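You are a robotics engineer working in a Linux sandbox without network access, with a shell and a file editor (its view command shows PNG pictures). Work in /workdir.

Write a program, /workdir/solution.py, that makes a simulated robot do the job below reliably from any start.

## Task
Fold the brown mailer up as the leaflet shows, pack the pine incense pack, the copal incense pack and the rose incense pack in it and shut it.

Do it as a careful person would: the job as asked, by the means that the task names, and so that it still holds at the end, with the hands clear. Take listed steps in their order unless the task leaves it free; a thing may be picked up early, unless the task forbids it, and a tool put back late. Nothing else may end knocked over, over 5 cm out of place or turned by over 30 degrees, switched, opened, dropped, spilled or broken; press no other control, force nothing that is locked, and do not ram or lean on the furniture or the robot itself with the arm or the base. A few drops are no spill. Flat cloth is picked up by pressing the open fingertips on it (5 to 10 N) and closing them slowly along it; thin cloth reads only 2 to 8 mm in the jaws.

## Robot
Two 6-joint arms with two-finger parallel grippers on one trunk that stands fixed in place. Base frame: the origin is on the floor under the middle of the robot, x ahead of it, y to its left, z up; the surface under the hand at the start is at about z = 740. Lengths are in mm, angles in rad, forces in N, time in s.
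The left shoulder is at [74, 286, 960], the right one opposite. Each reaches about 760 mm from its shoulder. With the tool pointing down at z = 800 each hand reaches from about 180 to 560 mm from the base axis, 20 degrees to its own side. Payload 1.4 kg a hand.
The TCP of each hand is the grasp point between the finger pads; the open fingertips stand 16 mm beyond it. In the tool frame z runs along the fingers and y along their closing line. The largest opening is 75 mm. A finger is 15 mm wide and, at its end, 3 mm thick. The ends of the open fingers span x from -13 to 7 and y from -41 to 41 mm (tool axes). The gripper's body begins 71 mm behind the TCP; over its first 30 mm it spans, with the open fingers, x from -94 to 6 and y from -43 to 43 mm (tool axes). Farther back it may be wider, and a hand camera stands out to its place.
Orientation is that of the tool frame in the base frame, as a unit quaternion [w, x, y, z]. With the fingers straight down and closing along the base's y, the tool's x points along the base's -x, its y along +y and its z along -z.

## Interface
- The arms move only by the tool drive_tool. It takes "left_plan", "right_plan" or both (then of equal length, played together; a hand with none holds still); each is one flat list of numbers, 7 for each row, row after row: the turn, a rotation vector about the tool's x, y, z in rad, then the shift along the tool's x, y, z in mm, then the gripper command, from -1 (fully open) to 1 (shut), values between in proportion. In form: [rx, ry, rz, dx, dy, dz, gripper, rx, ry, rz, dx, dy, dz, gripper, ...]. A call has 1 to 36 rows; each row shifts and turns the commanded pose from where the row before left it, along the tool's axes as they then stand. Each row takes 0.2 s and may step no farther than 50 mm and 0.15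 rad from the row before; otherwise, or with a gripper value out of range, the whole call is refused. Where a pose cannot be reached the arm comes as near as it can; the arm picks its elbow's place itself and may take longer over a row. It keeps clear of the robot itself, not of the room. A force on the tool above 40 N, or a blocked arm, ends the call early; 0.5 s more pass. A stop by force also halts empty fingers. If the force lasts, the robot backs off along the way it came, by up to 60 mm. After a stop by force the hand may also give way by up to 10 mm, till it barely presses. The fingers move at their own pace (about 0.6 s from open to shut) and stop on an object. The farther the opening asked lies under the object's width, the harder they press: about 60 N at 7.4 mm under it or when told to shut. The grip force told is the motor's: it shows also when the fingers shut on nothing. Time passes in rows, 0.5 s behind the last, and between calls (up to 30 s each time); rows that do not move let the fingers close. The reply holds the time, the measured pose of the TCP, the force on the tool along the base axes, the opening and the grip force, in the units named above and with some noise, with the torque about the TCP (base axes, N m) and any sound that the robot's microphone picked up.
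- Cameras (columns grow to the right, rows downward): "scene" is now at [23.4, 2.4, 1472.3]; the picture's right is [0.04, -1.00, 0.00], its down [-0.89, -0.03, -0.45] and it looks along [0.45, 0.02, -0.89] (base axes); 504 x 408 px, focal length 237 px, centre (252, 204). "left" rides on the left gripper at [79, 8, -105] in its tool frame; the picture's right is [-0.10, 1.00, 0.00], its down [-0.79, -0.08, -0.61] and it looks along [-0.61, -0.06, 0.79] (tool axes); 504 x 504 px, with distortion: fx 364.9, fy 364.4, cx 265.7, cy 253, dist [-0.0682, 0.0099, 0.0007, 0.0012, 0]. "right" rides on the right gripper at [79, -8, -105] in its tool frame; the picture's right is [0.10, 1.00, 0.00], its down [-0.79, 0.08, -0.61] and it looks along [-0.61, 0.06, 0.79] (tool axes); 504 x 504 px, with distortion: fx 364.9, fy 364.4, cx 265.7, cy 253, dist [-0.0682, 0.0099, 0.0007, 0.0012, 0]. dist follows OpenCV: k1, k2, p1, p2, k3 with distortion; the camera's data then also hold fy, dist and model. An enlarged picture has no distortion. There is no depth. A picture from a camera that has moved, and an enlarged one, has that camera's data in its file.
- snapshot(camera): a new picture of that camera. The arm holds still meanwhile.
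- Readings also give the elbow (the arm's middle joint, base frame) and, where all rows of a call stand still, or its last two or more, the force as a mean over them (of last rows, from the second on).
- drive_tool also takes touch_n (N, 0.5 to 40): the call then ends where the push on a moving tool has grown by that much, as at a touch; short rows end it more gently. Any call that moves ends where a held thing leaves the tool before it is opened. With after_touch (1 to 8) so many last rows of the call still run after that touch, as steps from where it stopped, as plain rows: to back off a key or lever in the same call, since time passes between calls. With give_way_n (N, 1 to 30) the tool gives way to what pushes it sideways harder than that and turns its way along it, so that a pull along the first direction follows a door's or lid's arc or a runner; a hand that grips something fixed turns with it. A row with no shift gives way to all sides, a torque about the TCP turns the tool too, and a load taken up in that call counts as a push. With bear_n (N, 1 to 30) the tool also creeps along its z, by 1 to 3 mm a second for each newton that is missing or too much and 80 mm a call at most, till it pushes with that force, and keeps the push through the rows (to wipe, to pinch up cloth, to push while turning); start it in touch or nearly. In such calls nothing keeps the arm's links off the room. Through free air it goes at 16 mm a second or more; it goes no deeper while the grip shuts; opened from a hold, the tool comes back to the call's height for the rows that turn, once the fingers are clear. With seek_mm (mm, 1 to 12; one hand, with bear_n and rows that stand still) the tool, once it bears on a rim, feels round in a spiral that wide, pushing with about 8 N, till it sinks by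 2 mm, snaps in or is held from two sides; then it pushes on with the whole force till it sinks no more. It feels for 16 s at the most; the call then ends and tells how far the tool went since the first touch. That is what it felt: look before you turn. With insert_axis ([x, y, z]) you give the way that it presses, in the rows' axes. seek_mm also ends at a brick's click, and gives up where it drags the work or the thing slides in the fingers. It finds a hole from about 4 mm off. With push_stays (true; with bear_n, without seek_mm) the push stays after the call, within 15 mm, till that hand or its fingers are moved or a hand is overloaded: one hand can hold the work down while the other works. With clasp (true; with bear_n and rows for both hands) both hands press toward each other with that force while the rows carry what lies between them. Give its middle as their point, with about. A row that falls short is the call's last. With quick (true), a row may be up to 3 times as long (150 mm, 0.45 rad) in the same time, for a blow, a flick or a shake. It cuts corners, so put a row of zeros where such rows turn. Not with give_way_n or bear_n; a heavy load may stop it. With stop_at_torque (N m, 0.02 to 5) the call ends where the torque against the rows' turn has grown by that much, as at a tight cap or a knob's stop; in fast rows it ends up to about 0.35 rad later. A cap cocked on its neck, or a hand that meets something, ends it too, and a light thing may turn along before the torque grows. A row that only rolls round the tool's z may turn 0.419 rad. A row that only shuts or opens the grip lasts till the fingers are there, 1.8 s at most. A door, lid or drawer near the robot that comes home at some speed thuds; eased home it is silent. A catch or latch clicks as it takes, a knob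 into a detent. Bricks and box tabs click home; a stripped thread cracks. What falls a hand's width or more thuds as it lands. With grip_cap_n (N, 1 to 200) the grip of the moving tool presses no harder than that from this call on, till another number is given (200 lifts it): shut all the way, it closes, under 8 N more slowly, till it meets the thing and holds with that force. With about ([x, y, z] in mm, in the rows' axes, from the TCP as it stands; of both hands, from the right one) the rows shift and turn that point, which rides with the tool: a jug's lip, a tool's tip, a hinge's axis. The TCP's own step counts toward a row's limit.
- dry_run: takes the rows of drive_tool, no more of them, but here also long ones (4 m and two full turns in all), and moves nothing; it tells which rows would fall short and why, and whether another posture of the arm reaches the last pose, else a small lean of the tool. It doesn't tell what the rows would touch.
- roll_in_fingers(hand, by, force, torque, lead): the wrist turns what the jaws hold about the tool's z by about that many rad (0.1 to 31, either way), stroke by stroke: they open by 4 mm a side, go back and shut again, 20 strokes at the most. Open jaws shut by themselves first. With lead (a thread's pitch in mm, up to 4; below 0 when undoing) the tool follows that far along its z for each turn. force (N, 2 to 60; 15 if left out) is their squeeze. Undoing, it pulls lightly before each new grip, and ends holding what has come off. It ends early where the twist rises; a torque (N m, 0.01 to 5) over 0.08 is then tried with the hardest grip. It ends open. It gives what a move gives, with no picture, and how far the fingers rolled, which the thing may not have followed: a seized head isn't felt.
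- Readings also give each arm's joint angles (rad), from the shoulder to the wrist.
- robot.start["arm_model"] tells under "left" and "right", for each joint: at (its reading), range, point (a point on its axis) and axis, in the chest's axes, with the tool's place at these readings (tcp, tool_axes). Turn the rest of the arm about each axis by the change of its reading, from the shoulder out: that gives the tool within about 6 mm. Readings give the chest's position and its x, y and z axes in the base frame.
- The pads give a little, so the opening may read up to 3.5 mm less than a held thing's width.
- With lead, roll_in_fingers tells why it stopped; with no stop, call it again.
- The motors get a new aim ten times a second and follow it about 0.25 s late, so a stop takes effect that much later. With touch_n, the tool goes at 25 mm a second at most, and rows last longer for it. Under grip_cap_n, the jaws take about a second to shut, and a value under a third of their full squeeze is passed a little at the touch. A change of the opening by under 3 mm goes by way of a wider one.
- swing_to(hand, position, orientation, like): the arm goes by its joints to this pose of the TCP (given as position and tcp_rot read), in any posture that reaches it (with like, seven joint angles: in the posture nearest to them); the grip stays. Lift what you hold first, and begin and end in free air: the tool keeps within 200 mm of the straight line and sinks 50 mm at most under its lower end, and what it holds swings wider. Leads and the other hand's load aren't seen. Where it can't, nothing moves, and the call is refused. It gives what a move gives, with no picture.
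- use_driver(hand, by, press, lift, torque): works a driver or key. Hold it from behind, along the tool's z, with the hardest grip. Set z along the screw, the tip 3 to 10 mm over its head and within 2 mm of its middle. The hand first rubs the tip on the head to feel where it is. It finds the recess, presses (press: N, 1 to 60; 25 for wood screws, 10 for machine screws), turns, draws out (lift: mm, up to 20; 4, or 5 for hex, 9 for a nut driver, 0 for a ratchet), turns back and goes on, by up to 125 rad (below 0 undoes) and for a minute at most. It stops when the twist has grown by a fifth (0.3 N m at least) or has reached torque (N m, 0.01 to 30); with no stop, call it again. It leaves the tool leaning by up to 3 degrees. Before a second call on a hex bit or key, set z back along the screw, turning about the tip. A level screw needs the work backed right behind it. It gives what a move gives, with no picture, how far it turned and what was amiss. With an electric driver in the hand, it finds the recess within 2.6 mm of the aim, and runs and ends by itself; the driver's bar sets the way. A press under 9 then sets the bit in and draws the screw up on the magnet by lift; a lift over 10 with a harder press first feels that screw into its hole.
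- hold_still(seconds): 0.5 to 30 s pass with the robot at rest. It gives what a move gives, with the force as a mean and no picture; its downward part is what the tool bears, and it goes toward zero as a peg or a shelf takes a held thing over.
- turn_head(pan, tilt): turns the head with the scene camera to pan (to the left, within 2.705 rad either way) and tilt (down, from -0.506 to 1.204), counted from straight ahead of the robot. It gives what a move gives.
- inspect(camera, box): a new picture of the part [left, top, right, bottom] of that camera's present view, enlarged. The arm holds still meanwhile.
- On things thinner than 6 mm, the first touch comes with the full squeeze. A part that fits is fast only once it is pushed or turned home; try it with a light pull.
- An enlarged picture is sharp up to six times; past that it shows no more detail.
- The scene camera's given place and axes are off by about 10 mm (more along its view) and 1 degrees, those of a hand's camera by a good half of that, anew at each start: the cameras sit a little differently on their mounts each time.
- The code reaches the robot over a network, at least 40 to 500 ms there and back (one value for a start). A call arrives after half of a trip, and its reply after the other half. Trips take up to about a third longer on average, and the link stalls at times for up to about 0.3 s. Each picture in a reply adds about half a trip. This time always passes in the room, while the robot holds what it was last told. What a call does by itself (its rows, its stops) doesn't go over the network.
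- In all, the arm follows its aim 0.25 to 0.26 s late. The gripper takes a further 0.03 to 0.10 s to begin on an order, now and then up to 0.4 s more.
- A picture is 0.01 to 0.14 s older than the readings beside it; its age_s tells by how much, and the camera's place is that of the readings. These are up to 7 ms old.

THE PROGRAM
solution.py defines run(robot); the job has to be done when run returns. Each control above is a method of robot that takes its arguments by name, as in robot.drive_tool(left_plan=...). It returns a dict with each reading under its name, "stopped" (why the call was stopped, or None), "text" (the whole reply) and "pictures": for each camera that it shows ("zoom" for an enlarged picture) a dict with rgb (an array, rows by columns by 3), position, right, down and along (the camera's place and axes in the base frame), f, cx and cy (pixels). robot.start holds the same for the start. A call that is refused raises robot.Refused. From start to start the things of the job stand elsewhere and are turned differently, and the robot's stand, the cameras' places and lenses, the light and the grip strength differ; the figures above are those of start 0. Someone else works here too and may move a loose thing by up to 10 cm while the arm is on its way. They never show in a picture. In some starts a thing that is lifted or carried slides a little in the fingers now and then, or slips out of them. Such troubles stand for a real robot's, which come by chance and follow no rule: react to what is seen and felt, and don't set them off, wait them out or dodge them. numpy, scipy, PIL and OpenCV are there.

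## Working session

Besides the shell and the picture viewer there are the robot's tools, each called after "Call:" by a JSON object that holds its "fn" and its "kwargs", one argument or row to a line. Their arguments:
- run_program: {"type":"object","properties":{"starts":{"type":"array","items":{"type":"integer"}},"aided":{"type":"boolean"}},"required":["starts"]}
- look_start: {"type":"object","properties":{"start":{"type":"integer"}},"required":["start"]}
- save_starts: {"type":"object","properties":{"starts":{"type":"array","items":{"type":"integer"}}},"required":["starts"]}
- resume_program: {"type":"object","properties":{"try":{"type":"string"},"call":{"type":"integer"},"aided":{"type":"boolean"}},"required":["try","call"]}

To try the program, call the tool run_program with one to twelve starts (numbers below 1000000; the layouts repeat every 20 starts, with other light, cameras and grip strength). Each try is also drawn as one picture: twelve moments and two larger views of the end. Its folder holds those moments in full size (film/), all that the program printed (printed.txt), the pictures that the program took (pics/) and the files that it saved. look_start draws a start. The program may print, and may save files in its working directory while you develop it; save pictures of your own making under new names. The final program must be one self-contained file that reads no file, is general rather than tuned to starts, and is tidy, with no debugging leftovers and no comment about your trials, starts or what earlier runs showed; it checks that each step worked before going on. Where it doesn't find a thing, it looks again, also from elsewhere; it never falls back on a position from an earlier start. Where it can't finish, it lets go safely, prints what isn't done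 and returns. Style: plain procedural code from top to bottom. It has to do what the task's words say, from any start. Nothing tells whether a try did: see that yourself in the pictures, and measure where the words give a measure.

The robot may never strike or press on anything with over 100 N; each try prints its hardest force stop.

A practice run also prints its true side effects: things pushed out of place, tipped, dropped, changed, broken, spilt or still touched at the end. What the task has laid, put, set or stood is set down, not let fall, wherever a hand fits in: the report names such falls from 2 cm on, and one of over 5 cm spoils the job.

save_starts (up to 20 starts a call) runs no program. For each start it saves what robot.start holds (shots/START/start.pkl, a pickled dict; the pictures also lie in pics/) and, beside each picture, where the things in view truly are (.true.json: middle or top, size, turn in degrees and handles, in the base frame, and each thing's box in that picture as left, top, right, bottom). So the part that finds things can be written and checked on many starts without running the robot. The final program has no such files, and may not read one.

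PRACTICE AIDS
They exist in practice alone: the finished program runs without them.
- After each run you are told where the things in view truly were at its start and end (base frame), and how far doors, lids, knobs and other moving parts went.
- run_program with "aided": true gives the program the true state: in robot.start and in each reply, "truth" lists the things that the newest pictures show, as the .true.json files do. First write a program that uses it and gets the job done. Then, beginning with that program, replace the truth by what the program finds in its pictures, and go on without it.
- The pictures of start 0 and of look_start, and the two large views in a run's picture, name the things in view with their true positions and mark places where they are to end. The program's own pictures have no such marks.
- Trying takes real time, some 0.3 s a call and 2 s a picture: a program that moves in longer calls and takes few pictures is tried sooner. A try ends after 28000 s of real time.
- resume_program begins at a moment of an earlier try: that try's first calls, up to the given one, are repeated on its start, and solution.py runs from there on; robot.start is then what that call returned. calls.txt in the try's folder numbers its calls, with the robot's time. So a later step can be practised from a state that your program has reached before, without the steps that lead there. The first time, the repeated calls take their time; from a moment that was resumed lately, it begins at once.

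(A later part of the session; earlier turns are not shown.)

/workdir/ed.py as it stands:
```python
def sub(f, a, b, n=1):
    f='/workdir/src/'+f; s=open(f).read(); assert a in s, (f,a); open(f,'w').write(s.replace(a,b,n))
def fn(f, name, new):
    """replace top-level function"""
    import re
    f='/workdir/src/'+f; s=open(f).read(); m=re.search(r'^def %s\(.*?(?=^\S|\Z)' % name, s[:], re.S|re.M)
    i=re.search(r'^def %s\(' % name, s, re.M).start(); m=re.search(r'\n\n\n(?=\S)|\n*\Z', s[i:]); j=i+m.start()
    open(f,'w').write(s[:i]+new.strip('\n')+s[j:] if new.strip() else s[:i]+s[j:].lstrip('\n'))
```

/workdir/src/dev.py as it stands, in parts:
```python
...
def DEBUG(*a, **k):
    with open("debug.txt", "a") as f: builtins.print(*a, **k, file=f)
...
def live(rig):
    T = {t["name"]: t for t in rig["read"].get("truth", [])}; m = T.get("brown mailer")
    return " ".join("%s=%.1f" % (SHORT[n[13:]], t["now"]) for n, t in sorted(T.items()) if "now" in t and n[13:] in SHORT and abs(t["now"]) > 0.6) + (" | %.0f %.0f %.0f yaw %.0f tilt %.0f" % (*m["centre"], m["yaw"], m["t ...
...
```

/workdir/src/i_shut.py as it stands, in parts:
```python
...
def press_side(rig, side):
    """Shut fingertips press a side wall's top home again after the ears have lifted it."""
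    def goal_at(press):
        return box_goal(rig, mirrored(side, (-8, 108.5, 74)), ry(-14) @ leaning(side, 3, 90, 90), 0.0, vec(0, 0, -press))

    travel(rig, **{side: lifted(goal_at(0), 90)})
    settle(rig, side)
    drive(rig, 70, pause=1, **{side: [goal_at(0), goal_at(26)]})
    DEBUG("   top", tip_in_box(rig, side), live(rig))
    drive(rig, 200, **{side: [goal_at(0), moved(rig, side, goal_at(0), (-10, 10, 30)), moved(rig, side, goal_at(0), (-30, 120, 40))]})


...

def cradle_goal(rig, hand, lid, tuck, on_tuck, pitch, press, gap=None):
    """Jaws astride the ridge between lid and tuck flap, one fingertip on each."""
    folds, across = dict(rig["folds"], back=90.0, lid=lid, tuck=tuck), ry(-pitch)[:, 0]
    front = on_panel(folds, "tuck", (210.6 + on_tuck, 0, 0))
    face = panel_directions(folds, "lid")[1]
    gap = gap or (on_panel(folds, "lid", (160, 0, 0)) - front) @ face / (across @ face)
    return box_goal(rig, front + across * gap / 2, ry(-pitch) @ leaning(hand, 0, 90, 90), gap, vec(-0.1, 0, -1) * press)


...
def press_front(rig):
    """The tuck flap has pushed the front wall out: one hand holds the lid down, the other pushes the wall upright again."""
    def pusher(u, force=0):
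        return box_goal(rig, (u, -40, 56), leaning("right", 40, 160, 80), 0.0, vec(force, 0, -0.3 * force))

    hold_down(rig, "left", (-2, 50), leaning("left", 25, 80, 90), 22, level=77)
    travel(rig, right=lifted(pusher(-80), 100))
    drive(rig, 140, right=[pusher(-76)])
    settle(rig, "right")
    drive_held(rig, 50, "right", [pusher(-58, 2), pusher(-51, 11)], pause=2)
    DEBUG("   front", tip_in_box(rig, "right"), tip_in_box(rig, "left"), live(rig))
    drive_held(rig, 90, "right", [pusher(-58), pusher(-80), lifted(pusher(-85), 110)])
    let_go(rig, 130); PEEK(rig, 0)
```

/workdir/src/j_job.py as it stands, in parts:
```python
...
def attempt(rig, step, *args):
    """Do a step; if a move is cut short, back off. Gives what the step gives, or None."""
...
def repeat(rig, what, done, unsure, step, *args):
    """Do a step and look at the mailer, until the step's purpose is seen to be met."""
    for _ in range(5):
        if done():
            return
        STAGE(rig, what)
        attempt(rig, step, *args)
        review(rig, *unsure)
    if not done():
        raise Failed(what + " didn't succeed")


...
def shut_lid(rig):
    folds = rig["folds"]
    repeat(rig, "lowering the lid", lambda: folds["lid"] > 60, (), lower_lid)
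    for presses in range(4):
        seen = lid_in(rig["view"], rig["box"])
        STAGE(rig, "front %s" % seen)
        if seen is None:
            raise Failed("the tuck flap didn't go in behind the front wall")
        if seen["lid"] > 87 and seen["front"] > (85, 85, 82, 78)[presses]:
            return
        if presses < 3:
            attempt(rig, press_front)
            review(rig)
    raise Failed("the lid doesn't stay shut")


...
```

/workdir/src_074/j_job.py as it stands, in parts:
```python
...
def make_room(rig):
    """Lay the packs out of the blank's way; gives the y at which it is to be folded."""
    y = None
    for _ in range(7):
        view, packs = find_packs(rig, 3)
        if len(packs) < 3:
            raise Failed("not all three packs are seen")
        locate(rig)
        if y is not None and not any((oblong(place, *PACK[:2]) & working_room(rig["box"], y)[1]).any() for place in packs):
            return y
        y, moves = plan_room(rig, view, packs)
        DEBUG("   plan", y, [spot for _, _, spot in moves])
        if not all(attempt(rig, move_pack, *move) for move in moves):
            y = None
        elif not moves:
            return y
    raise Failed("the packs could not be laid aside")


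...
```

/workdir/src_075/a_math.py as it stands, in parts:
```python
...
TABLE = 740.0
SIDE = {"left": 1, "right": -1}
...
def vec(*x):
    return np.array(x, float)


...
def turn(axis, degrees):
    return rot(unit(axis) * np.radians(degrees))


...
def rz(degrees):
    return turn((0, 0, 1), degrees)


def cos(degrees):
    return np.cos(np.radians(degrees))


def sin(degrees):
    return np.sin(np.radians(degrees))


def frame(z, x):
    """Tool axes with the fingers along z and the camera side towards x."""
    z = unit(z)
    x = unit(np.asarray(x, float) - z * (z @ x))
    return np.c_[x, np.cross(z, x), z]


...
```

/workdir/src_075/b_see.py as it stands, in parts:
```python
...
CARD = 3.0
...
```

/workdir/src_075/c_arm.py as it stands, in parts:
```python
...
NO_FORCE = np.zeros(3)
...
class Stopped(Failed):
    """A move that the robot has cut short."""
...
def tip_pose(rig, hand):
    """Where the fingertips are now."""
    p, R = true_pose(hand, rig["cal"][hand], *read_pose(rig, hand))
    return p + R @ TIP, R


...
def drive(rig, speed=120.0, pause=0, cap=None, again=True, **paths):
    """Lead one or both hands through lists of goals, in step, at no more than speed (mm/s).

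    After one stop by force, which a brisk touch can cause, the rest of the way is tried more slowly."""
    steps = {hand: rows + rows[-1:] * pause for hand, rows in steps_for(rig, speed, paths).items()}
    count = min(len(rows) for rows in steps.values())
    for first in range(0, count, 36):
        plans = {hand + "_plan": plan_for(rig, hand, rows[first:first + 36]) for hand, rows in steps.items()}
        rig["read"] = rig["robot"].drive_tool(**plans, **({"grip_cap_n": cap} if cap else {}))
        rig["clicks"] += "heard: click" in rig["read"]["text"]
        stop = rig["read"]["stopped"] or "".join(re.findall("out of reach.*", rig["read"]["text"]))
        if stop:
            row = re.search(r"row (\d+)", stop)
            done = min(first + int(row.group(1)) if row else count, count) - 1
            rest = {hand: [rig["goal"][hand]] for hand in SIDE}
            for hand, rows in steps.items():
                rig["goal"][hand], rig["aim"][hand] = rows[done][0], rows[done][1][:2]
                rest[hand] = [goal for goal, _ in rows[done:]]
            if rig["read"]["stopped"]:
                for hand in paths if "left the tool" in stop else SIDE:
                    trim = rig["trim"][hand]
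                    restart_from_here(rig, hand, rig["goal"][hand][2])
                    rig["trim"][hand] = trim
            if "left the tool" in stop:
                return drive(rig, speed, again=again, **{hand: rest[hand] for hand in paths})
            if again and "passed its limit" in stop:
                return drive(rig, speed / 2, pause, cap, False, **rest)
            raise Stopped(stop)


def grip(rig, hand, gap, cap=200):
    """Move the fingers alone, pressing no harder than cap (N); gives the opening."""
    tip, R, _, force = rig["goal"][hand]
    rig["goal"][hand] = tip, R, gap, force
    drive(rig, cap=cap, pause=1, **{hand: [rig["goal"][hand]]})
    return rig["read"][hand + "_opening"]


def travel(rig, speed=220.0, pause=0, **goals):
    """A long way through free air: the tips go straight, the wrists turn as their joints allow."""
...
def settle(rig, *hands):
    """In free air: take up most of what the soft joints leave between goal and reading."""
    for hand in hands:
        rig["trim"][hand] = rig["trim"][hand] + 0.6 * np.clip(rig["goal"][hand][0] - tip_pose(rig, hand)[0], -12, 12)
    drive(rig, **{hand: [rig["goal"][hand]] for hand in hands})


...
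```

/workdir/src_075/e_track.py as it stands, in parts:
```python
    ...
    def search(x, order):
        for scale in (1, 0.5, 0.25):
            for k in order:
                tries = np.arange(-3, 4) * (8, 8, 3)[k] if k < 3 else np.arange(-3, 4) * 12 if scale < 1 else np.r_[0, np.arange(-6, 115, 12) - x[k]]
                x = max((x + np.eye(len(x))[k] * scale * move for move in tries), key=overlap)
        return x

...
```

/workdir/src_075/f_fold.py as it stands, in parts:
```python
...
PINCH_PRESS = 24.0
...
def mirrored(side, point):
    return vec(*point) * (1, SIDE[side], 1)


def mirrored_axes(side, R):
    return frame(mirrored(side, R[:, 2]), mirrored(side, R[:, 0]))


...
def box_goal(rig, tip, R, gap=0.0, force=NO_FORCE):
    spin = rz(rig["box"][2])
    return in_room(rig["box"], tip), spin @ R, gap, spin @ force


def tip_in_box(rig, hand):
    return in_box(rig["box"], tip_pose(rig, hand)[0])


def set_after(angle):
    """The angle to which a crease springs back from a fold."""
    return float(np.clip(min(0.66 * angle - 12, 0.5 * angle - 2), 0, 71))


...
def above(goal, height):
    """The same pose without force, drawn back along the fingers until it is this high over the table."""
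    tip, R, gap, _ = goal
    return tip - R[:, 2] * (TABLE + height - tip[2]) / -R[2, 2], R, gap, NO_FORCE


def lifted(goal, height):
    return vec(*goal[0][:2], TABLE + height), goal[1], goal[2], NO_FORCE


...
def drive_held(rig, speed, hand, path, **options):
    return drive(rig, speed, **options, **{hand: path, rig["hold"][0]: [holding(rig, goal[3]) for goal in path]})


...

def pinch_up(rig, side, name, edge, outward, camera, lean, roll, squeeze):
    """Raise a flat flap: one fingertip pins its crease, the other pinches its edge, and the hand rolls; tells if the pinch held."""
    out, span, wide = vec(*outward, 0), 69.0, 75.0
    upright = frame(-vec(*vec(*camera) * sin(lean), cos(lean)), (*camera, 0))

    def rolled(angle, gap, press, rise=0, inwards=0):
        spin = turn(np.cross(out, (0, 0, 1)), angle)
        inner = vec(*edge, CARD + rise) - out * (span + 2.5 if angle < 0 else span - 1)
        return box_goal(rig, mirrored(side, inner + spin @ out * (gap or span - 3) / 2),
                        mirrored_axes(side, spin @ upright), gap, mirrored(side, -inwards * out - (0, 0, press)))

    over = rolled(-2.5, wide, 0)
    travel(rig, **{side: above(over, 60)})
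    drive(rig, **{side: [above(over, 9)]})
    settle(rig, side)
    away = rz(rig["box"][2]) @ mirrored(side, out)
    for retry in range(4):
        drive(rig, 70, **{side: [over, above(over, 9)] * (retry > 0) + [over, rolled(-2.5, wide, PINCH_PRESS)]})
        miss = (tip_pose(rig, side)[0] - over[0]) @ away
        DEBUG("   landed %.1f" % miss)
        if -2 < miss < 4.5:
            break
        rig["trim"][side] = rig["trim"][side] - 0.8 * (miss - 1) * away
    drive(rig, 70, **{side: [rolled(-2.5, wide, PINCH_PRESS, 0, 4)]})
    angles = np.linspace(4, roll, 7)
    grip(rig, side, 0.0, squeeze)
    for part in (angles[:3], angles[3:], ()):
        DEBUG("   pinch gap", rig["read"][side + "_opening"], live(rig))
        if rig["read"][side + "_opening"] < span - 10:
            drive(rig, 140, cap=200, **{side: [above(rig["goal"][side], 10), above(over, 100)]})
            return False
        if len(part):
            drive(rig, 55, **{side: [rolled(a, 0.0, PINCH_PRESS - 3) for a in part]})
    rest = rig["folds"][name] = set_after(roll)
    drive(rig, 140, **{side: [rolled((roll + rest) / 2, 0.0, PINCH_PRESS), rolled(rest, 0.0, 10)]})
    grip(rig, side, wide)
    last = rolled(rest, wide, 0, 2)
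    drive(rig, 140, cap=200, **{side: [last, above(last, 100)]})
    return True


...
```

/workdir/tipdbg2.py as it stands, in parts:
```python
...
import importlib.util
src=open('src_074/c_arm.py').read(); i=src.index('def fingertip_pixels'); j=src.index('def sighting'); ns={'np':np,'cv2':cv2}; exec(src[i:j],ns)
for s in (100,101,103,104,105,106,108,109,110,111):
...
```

```bash
cd /workdir && cat > p1.py <<'EOF'
from ed import *
fn('f_fold.py','pinch_up','''
def pinch_up(rig, side, name, edge, outward, camera, lean, roll, squeeze):
    """Raise a flat flap: one fingertip pins its crease, the other pinches its edge, and the hand rolls; tells if the pinch held."""
    out, span, wide, lead = vec(*outward, 0), 69.0, 73.0, 0.5
    upright = frame(-vec(*vec(*camera) * sin(lean), cos(lean)), (*camera, 0))
    away = rz(rig["box"][2]) @ mirrored(side, out)

    def rolled(angle, gap, press, rise=0, inwards=0):
        spin = turn(np.cross(out, (0, 0, 1)), angle + lead)
        inner = vec(*edge, CARD + rise) - out * (wide - 3.5 if angle < 0 else span - 1)
        return box_goal(rig, mirrored(side, inner + spin @ out * (gap or span - 3) / 2),
                        mirrored_axes(side, spin @ upright), gap, mirrored(side, -inwards * out - (0, 0, press)))

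    over = rolled(-2.5, wide, 0)
    travel(rig, **{side: above(over, 60)})
    drive(rig, **{side: [above(over, 9)]})
    settle(rig, side)
    for retry in range(4):
        drive(rig, 70, **{side: [over, above(over, 9)] * (retry > 0) + [over, rolled(-2.5, wide, PINCH_PRESS)]})
        miss = (tip_pose(rig, side)[0] - over[0]) @ away
        DEBUG("   landed %.1f" % miss)
        if -1 < miss < 4.5:
            break
        rig["trim"][side] = rig["trim"][side] - 0.8 * (miss - 1.5) * away
    # The inner fingertip has to bear its share, or it slides when the jaws shut; the wrist's torque tells.
    for _ in range(4):
        drive(rig, 70, pause=1, **{side: [rolled(-2.5, wide, PINCH_PRESS, 0, 4)]})
        outer_load = np.cross(away, (0, 0, 1)) @ rig["read"][side + "_ft_torque"]
        DEBUG("   load %.2f lead %.1f" % (outer_load, lead))
        if -0.5 < outer_load < 0.55:
            break
        lead += np.clip(3.5 * (outer_load - 0.1), -2, 2.5)
    angles = np.linspace(4, roll, 7)
    grip(rig, side, 0.0, squeeze)
    for part in (angles[:3], angles[3:], ()):
        gap = rig["read"][side + "_opening"]
        DEBUG("   pinch gap", gap, live(rig))
        if gap < span - 11:
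            tip, R = tip_pose(rig, side)
            drive(rig, 140, cap=200, **{side: [above((tip, R, min(gap + 8, wide), NO_FORCE), tip[2] - TABLE + 12), above(over, 100)]})
            return False
        if len(part):
            drive(rig, 55, **{side: [rolled(a, 0.0, PINCH_PRESS - 4) for a in part]})
    rest = rig["folds"][name] = set_after(roll)
    drive(rig, 140, **{side: [rolled((roll + rest) / 2, 0.0, PINCH_PRESS - 2), rolled(rest, 0.0, 10)]})
    grip(rig, side, 75.0)
    last = rolled(rest, 75.0, 0, 2)
    drive(rig, 140, cap=200, **{side: [last, above(last, 100)]})
    return True
''')
sub('c_arm.py','''            raise Stopped(stop)''','''            short = re.search(r"short by ([\\d.]+) mm and ([\\d.]+) rad", stop)
            if again and short and float(short.group(1)) < 8 and float(short.group(2)) < 0.08:
                return drive(rig, speed, pause, cap, False, **{hand: rest[hand][1:] or rest[hand] for hand in paths})
            raise Stopped(stop)''')
sub('c_arm.py','After one stop by force, which a brisk touch can cause, the rest of the way is tried more slowly."""','After one stop by force, which a brisk touch can cause, or one row that falls a little short, the rest of the way is tried."""')
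sub('j_job.py','for _ in range(5):\n        if done():','for _ in range(7):\n        if done():')
sub('i_shut.py','def cradle_goal(rig, hand, lid, tuck, on_tuck, pitch, press, gap=None):','def cradle_goal(rig, hand, lid, tuck, on_tuck, pitch, press, gap):')
sub('i_shut.py','gap, vec(-0.1, 0, -1) * press)','gap, vec(np.interp(lid, (17, 27, 45, 60), (-0.1, 0.08, 0.1, 0)), 0, -1) * press)')
sub('i_shut.py','''    drive_held(rig, 90, "right", [pusher(-58), pusher(-80), lifted(pusher(-85), 110)])''','''    drive_held(rig, 30, "right", [pusher(-58)])
    drive(rig, 160, right=[pusher(-80), lifted(pusher(-85), 110)])''')
sub('j_job.py','''        if seen is None:
            raise''','''        if seen is None or seen["lid"] < 74:
            raise''')
sub('j_job.py','if seen["lid"] > 87 and seen["front"] > (85, 85, 82, 78)[presses]:','if seen["lid"] > 87 and seen["front"] > (90, 84, 82, 78)[presses]:')
sub('j_job.py','''            attempt(rig, press_front)
''','''            attempt(rig, press_front)
            for side in SIDE:
                attempt(rig, press_side, side)
''')
sub('i_shut.py','''    DEBUG("   top", tip_in_box(rig, side), live(rig))''','''    DEBUG("   top", tip_in_box(rig, side), live(rig).replace("t=", "top="))''')
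EOF
python3 p1.py; ./mk.sh ef.py && python3 fake.py 300 -20 0 0 2>&1 | tail -3; sed -n '/^def survey/,$p' src/d_cal.py; cat src/g_packsee.py src/h_pack.py
```

```text
    DEBUG("   top", tip_in_box(rig, side), live(rig).replace("t=", "top="))
                                           ^^^^^^^^^^^^^^^^^
AttributeError: 'NoneType' object has no attribute 'replace'
def survey(rig):
    """Find the blank and calibrate both arms; again if the blank has been moved meanwhile."""
    travel(rig, **{hand: park_pose(hand) for hand in SIDE})
    for _ in range(3):
        box = find_blank(rig)
        done = all(calibrate(rig, hand, box) for hand in SIDE)
        again, matches = fit_blank(look_down(rig, in_room(box, (70, 0, 0)), 330), box, (6, 3))
        DEBUG("box", box, again, matches, rig["read"]["time"])
        if done and matches > 100 and abs(again - box).max() < 1.5:
            rig["box"] = box
            return centre_on_arms(rig)
    raise Failed("the blank could not be measured")


# ---------------------------------------------------------------- finding the packs
# A pack's place is (x, y, turn of its length).

PACK = vec(172, 36, 16)
PLAN_STEP = 4.0
PLAN = np.stack(np.broadcast_arrays(np.arange(100, 760, PLAN_STEP), np.arange(-660, 660, PLAN_STEP)[:, None], TABLE), -1)


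def ramp(value, low, high):
    return np.clip((value - low) / (high - low), 0, 1)


def off_green(view):
    """The logarithms of a picture's red, green and blue, less those of the green table."""
    soft = np.log(cv2.GaussianBlur(view["rgb"].astype(np.float32), (0, 0), 1.0) + 4)
    green = soft[..., 1] - (soft[..., 0] + soft[..., 2]) / 2
    green[(soft[..., 1] < 3.6) | (soft[..., 2] > soft[..., 1])] = 0
    return np.moveaxis(soft - np.median(soft[green > np.percentile(green, 94)], 0), -1, 0)


def pack_map(view):
    """How much each pixel looks like a pack: lighter and a little warmer than the green table."""
    r, g, b = off_green(view)
    return ramp(g, 0.1, 0.3) * ramp(r - g, 0.04, 0.14) * ramp(r - b, 0.46, 0.36) * (0.3 + 0.7 * ramp(r - b, 0.08, 0.18))


def pack_pattern(along, across):
    """Weights for points about a pack's middle: its body counts for it, a band round it against it."""
    body = ramp(abs(along), 88, 84) * ramp(abs(across), 20, 16)
    band = ramp(abs(along), 104, 100) * ramp(abs(across), 30, 26) - body
    return body / body.sum() - band / band.sum()


def pack_points(view, place):
    """The pixels of a pack and of a band round it, and how far along and across the pack they lie.

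    Its outline is made by the top edges on the sides away from the camera, and by the bottom edges on the others."""
    along, across = np.meshgrid(np.arange(-104, 105, 2.0), np.arange(-30, 31, 2.0))
    eye = in_box(place, view["p"])
    away = np.where(abs(along) - abs(across) > (PACK[0] - PACK[1]) / 2, along * (along - eye[0]), across * (across - eye[1])) > 0
    return project(view, in_room(place, np.stack([along, across, PACK[2] * away], -1))), along, across


def fit_pack(view, likeness, place):
    """The place near a guess where a pack matches the picture best, and how well it does."""
    pattern = pack_pattern(*pack_points(view, place)[1:])

    def match(place):
        return (sample(likeness, pack_points(view, place)[0], 0.3) * pattern).sum()

    for scale in (7, 3, 1.5, 0.7, 0.3):
        for step in (np.r_[rz(place[2])[:2, 0], 0], np.r_[rz(place[2])[:2, 1], 0] * min(3 / scale, 1), vec(0, 0, 0.7) * min(3 / scale, 1)):
            place = max((place + step * scale * move for move in (0, -1, 1, -2, 2)), key=match)
    return place, match(place)


def by_far_end(view, place):
    """A pack's place, corrected along its length by the end that lies away from a camera close by."""
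    end = -np.sign(in_box(place, view["p"])[0])
    along, across = np.meshgrid(np.arange(50, 122.0), np.arange(-12, 13, 2.0))
    pale = sample(view["rgb"][..., 2].astype(np.float32), project(view, in_room(place, np.stack([end * along, across, 0 * along + PACK[2]], -1))), 0)
    drops = np.median(pale[:, :-4] - pale[:, 4:], 0)
    if drops.max() < 0.18 * np.median(pale[:, :10]):
        return place
    return vec(*in_room(place, (end * (53 + drops.argmax() - PACK[0] / 2), 0, 0))[:2], place[2])


def standing_out(view, likeness, place):
    """How well something that matches a pack is set off on all four sides, as parts of other things are not."""
    pixels, along, across = pack_points(view, place)
    body = pack_pattern(along, across) > 0
    seen, pale = sample(likeness, pixels, 0.3), sample(view["rgb"].min(-1).astype(np.float32), pixels, 0)
    sides = [~body & side for side in (along > 88, along < -88, across > 20, across < -20)]
    beyond = sample(likeness, project(view, in_room(place, [[[(end * x, y, 8) for y in (-6, 0, 6)] for x in range(88, 136, 4)] for end in (-1, 1)])), 0)
    if max(pale[side].mean() for side in sides) > 0.84 * pale[body].mean() or beyond.max(2).min(1).max() > 0.42:
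        return -1.0
    return seen[body].mean() - max(seen[side].mean() for side in sides)


def plan_of(view, image, height, outside):
    return sample(image.astype(np.float32), project(view, PLAN + (0, 0, height)), outside)


def packs_in(view, known):
    """The places of the packs in a picture, the best match first; one that lies at a known place needn't stand out."""
    likeness = pack_map(view)
    plan = plan_of(view, likeness, PACK[2] / 2, 0.3)
    x, y = np.meshgrid(*[np.arange(-108, 109, PLAN_STEP)] * 2)
    turns = np.arange(-90, 90, 5.0)
    matches = np.array([cv2.filter2D(plan, -1, pack_pattern(x * cos(a) + y * sin(a), y * cos(a) - x * sin(a)).astype(np.float32))
                        for a in turns])
    found = []
    while matches.max() > 0.3 and len(found) < 10:
        k, row, column = np.unravel_index(matches.argmax(), matches.shape)
        guess = vec(*PLAN[row, column, :2], turns[k])
        place, match = fit_pack(view, likeness, guess)
        familiar = any((abs(in_box(other, (*place[:2], 0))[:2]) < (30, 12)).all() for other in known)
        found.append((place, (match + (0.55 if familiar else standing_out(view, likeness, place))) / 2))
        for spent in (guess, place):
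            matches[:, (abs(in_box(spent, PLAN)[..., :2]) < (110, 27)).all(-1)] = 0
    DEBUG("   packs", *["%s %.2f" % pack for pack in found if pack[1] > 0.25])
    return [place for place, match in sorted(found, key=lambda pack: -pack[1]) if match > 0.4]


def next_pack(view, packs):
    """Pine, then copal, then rose: of their paper bands copal's is the bluest and rose's the reddest."""
    red, _, blue = off_green(view)

    def redness(place):
        pixels, along, across = pack_points(view, place)
        return np.percentile(sample(red - blue, pixels, 1)[(abs(along) < 72) & (abs(across) < 9)], 12)

    return sorted(packs, key=redness)[len(packs) == 3]


# ---------------------------------------------------------------- moving packs

PACK_GRIP = 14.0
PACK_OFFSET = 10.0
PACK_GAP = 56.0


def pack_goal(hand, place, lean, height, gap, back=0.0):
    """Jaws across a pack, the camera on the robot's side, the hand leaning back along the pack."""
    heading = (place[2] + 20 * SIDE[hand] + 90) % 180 - 90 - 20 * SIDE[hand]
    return in_room((*place[:2], heading), (PACK_OFFSET - back, 0, height)), rz(heading) @ ry(-lean) @ DOWN, gap, NO_FORCE


def lean_for(hand, *places):
    """The least lean with which a hand reaches packs at all these places; None if there is none."""
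    for lean in sorted(range(-24, 52, 4), key=abs):
        if all(reachable(hand, pack_goal(hand, place, lean, height, 0.0)) for place in places for height in (4, 95)):
            return lean


def holds_pack(rig, hand):
    return abs(rig["read"][hand + "_opening"] - PACK[1]) < 6


def pick_pack(rig, hand, place, lean):
    """Pick a pack up if the hand's camera finds it where it was seen."""
    travel(rig, pause=1, **{hand: pack_goal(hand, place, lean, 90, PACK_GAP, 40)})
    view = look(rig, hand)
    seen, match = fit_pack(view, pack_map(view), place)
    seen = by_far_end(view, seen)
    DEBUG("   pack", place, lean, seen - place, "%.2f" % match)
    if match < 0.4 or abs(seen - place).max() > 22:
        return False
    drive(rig, 160, **{hand: [pack_goal(hand, seen, lean, 30, PACK_GAP)]})
    settle(rig, hand)
    drive(rig, 100, **{hand: [pack_goal(hand, seen, lean, 4, PACK_GAP)]})
    grip(rig, hand, 0.0, PACK_GRIP)
    gap = 0.0 if holds_pack(rig, hand) else PACK_GAP
    drive(rig, 140, pause=1, **{hand: [pack_goal(hand, seen, lean, height, gap) for height in (4, 70)]})
    return holds_pack(rig, hand)


def lay_pack(rig, hand, place, lean):
    drive(rig, 180, **{hand: [pack_goal(hand, place, lean, 60, 0.0), pack_goal(hand, place, lean, 26, 0.0)]})
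    settle(rig, hand)
    drive(rig, 80, **{hand: [pack_goal(hand, place, lean, 4, 0.0)]})
    grip(rig, hand, 50.0)
    drive(rig, 180, **{hand: [pack_goal(hand, place, lean, 90, 50.0)]})
    rig["packs"].append(place)


def move_pack(rig, hand, place, target):
    lean = lean_for(hand, place, target)
    if lean is not None and pick_pack(rig, hand, place, lean):
        lay_pack(rig, hand, target, lean)
        return True


def patch(place, *outline):
    """The cells of the table's plan inside an outline that is given in a place's axes."""
    corners = (in_room(place, np.c_[np.array(outline), np.zeros(len(outline))]) - PLAN[0, 0])[:, :2] / PLAN_STEP
    return cv2.fillPoly(np.zeros(PLAN.shape[:2], np.uint8), [np.round(corners).astype(np.int32)], 1) > 0


def oblong(place, length, width):
    return patch(place, *[(x * length / 2, y * width / 2) for x, y in ((1, 1), (1, -1), (-1, -1), (-1, 1))])


def grown(cells, by):
    return cv2.distanceTransform((~cells).astype(np.uint8), cv2.DIST_L2, 3) * PLAN_STEP <= by


def blank_patch(box, up_to=300):
    half = HALF_OUTLINE[HALF_OUTLINE[:, 0] < up_to]
    return patch(box, *half, *half[::-1] * (1, -1))


def strange_things(rig, view, packs):
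    """Where something else than bare table, the mailer or a pack is seen."""
    r, g, b = off_green(view)
    bare = plan_of(view, ((abs(r - g) < 0.11) & (abs(r - b) < 0.16) & (g < 0.55)) | (shadow_of(view, rig["box"], rig["folds"]) > 0), 0, 0) > 0.5
    for place in packs:
        bare |= oblong(place, PACK[0] + 16, PACK[1] + 16)
    strange = grown(~grown(bare, 9), 9)
    hidden = PLAN[0, :, 0] < 216
    strange[:, hidden] = strange[:, [hidden.sum()]]
    return strange


def working_room(start, y, slack):
    """The part of the table that the blank sweeps if it is folded at this y; with the low hands' part, less some slack."""
    aslant, straight = vec(ASLANT[0], y, ASLANT[1]), vec(STRAIGHT, y, 0)
    legs = ((start, aslant, 300), (aslant, aslant * (1, 1, 0), 120), (aslant * (1, 1, 0), straight, 120))
    swept = np.any([blank_patch(a + (b - a) * share, up_to) for a, b, up_to in legs for share in np.linspace(0, 1, 9)], 0)
    hands = oblong(straight - (20, 0, 0), 70, 580) | oblong((415, y + 270, 0), 120, 150) | grown(oblong(TURNED, 8, 8), 140)
    hands |= oblong(PACKING + (60, 0, 0), 190, 400)
    return swept, swept | ~grown(~hands, slack)


def free_spots(hand, place, taken, room):
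    """Where to lay a pack, for each of some headings: far from the working room, clear of what is taken, within easy reach."""
    clear = cv2.distanceTransform((~room).astype(np.uint8), cv2.DIST_L2, 3) * PLAN_STEP
    away = np.linalg.norm((PLAN - shoulder(hand))[..., :2], axis=-1)
    far = np.linalg.norm(PLAN[..., :2] - place[:2], axis=-1)
    middle, spots = PLAN[30, 30], []
    for heading in (0, -15, 15, -30, 30):
        body = oblong((*middle[:2], heading), PACK[0] + 4, PACK[1] + 4)[:61, :61].astype(np.uint8)
        jaws = body | oblong((*middle[:2], heading), 60, PACK_GAP + 14)[:61, :61]
        margin = cv2.erode(clear, body)
        cost = 0.8 * np.maximum(away - 495, 0) + 0.5 * np.maximum(290 - PLAN[..., 0], 0) + 0.03 * far + 0.2 * abs(heading) - np.minimum(margin, 70)
        cost[(margin < 8) | (cv2.dilate(taken.astype(np.uint8), jaws) > 0) | (PLAN[..., 0] < 230) | (away > 600)] = np.inf
        best = ((cost.flat[k], vec(*PLAN.reshape(-1, 3)[k, :2], heading)) for k in np.argsort(cost, None)[:12] if cost.flat[k] < np.inf)
        spots += islice((spot for spot in best if lean_for(hand, place, spot[1]) is not None), 1)
    return [spot for _, spot in sorted(spots, key=lambda spot: spot[0])]


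def hand_for(rig, place):
    return "left" if place[1] > rig["box"][1] else "right"


def pack_moves(rig, packs, taken, room, thrifty):
    """The moves that take the packs out of the working room, in their order; None if they find no place."""
    if not packs:
        return []
    place, hand = packs[0], hand_for(rig, packs[0])
    if thrifty and not (oblong(place, PACK[0] + 6, PACK[1] + 6) & room).any():
        return pack_moves(rig, packs[1:], taken | oblong(place, *PACK[:2] + 8), room, thrifty)
    for spot in free_spots(hand, place, np.any([taken] + [oblong(other, *PACK[:2] + 8) for other in packs[1:]], 0), room):
        later = pack_moves(rig, packs[1:], taken | oblong(spot, *PACK[:2] + 8), room, thrifty)
        if later is not None:
            return [(hand, place, spot)] + later


def plan_room(rig, view, packs, slack):
    """The handiest y at which the blank can be folded, and the moves of packs that this takes; None if there is none."""
    strange, plans = strange_things(rig, view, packs), []
    packs = sorted(packs, key=lambda place: (place[1] > rig["box"][1], -abs(place[1] - rig["box"][1])))
    for y in np.arange(-80, 71, 10.0):
        swept, room = working_room(rig["box"], y, slack)
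        trouble = 0.25 * abs(y - np.clip(rig["box"][1] + 20, -40, 20)) + (swept & strange & ~grown(blank_patch(rig["box"]), 12)).sum()
        for thrifty in (True, False):
            moves = pack_moves(rig, packs, strange, room, thrifty)
            if moves is not None:
                plans.append((trouble + sum(8 + 3 * max(abs(lean_for(hand, spot)) - 12, 0) for hand, _, spot in moves), y, moves))
    return min(plans, key=lambda plan: plan[0])[1:] if plans else None


def find_packs(rig, count):
    """The head's view of the table and the packs that lie outside the mailer; a second look is made with the arms elsewhere."""
    for wider in (0, 60):
        travel(rig, pause=1, **{hand: park_pose(hand, wider) for hand in SIDE})
        view = look_down(rig, vec(400, rig["box"][1], TABLE), 600)
        packs = [place for place in packs_in(view, rig["packs"]) if (abs(in_box(rig["box"], (*place[:2], 0))[:2]) > (85, 135)).any()][:count]
        if len(packs) == count:
            rig["packs"] = list(packs)
            break
    return view, packs


def slid_in_hand(rig, hand, lean):
    """How far a held pack has slid away from the camera, along its length."""
    tip, R, _, _ = pack_goal(hand, vec(0, 0, 0), lean, 4, 0.0)
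    place, axes = true_mount(hand, rig["cal"][hand])
    view = dict(look(rig, hand), p=tip + R @ (place - TIP), R=R @ axes)
    DEBUG("   in hand", by_far_end(view, vec(0, 0, 0)))
    return by_far_end(view, vec(0, 0, 0))[0]


def in_tray(rig, hand, lean, along, height, gap=0.0, press=0):
    """Jaws across the tray; the hand leans towards the front wall, so that its wrist keeps clear of the upright lid."""
    R = mirrored_axes(hand, ry(-19) @ rz(-90) @ ry(-lean) @ DOWN)
    return box_goal(rig, mirrored(hand, (5, along, height)), R, gap, vec(0, 0, -press))


def put_pack(rig, hand, place, lean, layer):
    """Take a held pack round the lid's wing and lay it on those in the tray; if the way is barred, back where it was."""
    level = np.clip(lean, -8, 16)
    low, high = CARD + PACK[2] * layer + (15, 11, 11)[layer], 108 + 80 * sin(abs(lean - level))
    u, v, _ = in_box(rig["box"], rig["goal"][hand][0])
    start = lifted(rig["goal"][hand], 100)
    clear = moved(rig, hand, start, (0, max(290 - abs(v), 0) * (u > -70), 0))
    beside = moved(rig, hand, above(in_tray(rig, hand, level, 0, low), high), (-40, 270, 0))
    try:
        drive(rig, 180, **{hand: [start, clear]})
        travel(rig, 180, 1, **{hand: beside})
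        if not holds_pack(rig, hand):
            return False
        inside = in_tray(rig, hand, level, slid_in_hand(rig, hand, lean) - PACK_OFFSET, low)
        drive(rig, 160, **{hand: [moved(rig, hand, above(inside, high), (-25, 0, 0)), above(inside, high)]})
        settle(rig, hand)
        if not holds_pack(rig, hand):
            drive(rig, 180, **{hand: [beside]})
            return False
        drive(rig, 90, **{hand: [inside]})
    except Stopped:
        drive(rig, 120, **{hand: [lifted(rig["goal"][hand], high), beside, clear]})
        lay_pack(rig, hand, place, lean)
        return False
    DEBUG("   put", tip_in_box(rig, hand), rig["read"][hand + "_opening"], live(rig))
    held = holds_pack(rig, hand)
    grip(rig, hand, 43.0)
    out = above(rig["goal"][hand], 104)
    drive(rig, 140, **{hand: [out, moved(rig, hand, out, (-40, 0, 0)), moved(rig, hand, out, (-50, 200, 20))]})
    return held


def packs_in_tray(rig):
    """Count the packs in the tray by the height at which a fingertip meets them."""
    over = above(in_tray(rig, "left", 0, 0, 56), 104)
    beside = moved(rig, "left", over, (-40, 220, 0))
    travel(rig, left=beside)
    drive(rig, 180, left=[moved(rig, "left", over, (-25, 0, 0)), over])
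    for count in (3, 2, 1, 0):
        drive(rig, 50, left=[in_tray(rig, "left", 0, 0, max(PACK[2] * count - 6, 4))])
        if tip_in_box(rig, "left")[2] > PACK[2] * count - 2 and rig["read"]["left_force"][2] > 4:
            break
    drive(rig, 140, left=[over, moved(rig, "left", over, (-40, 0, 0)), beside])
    return count
```

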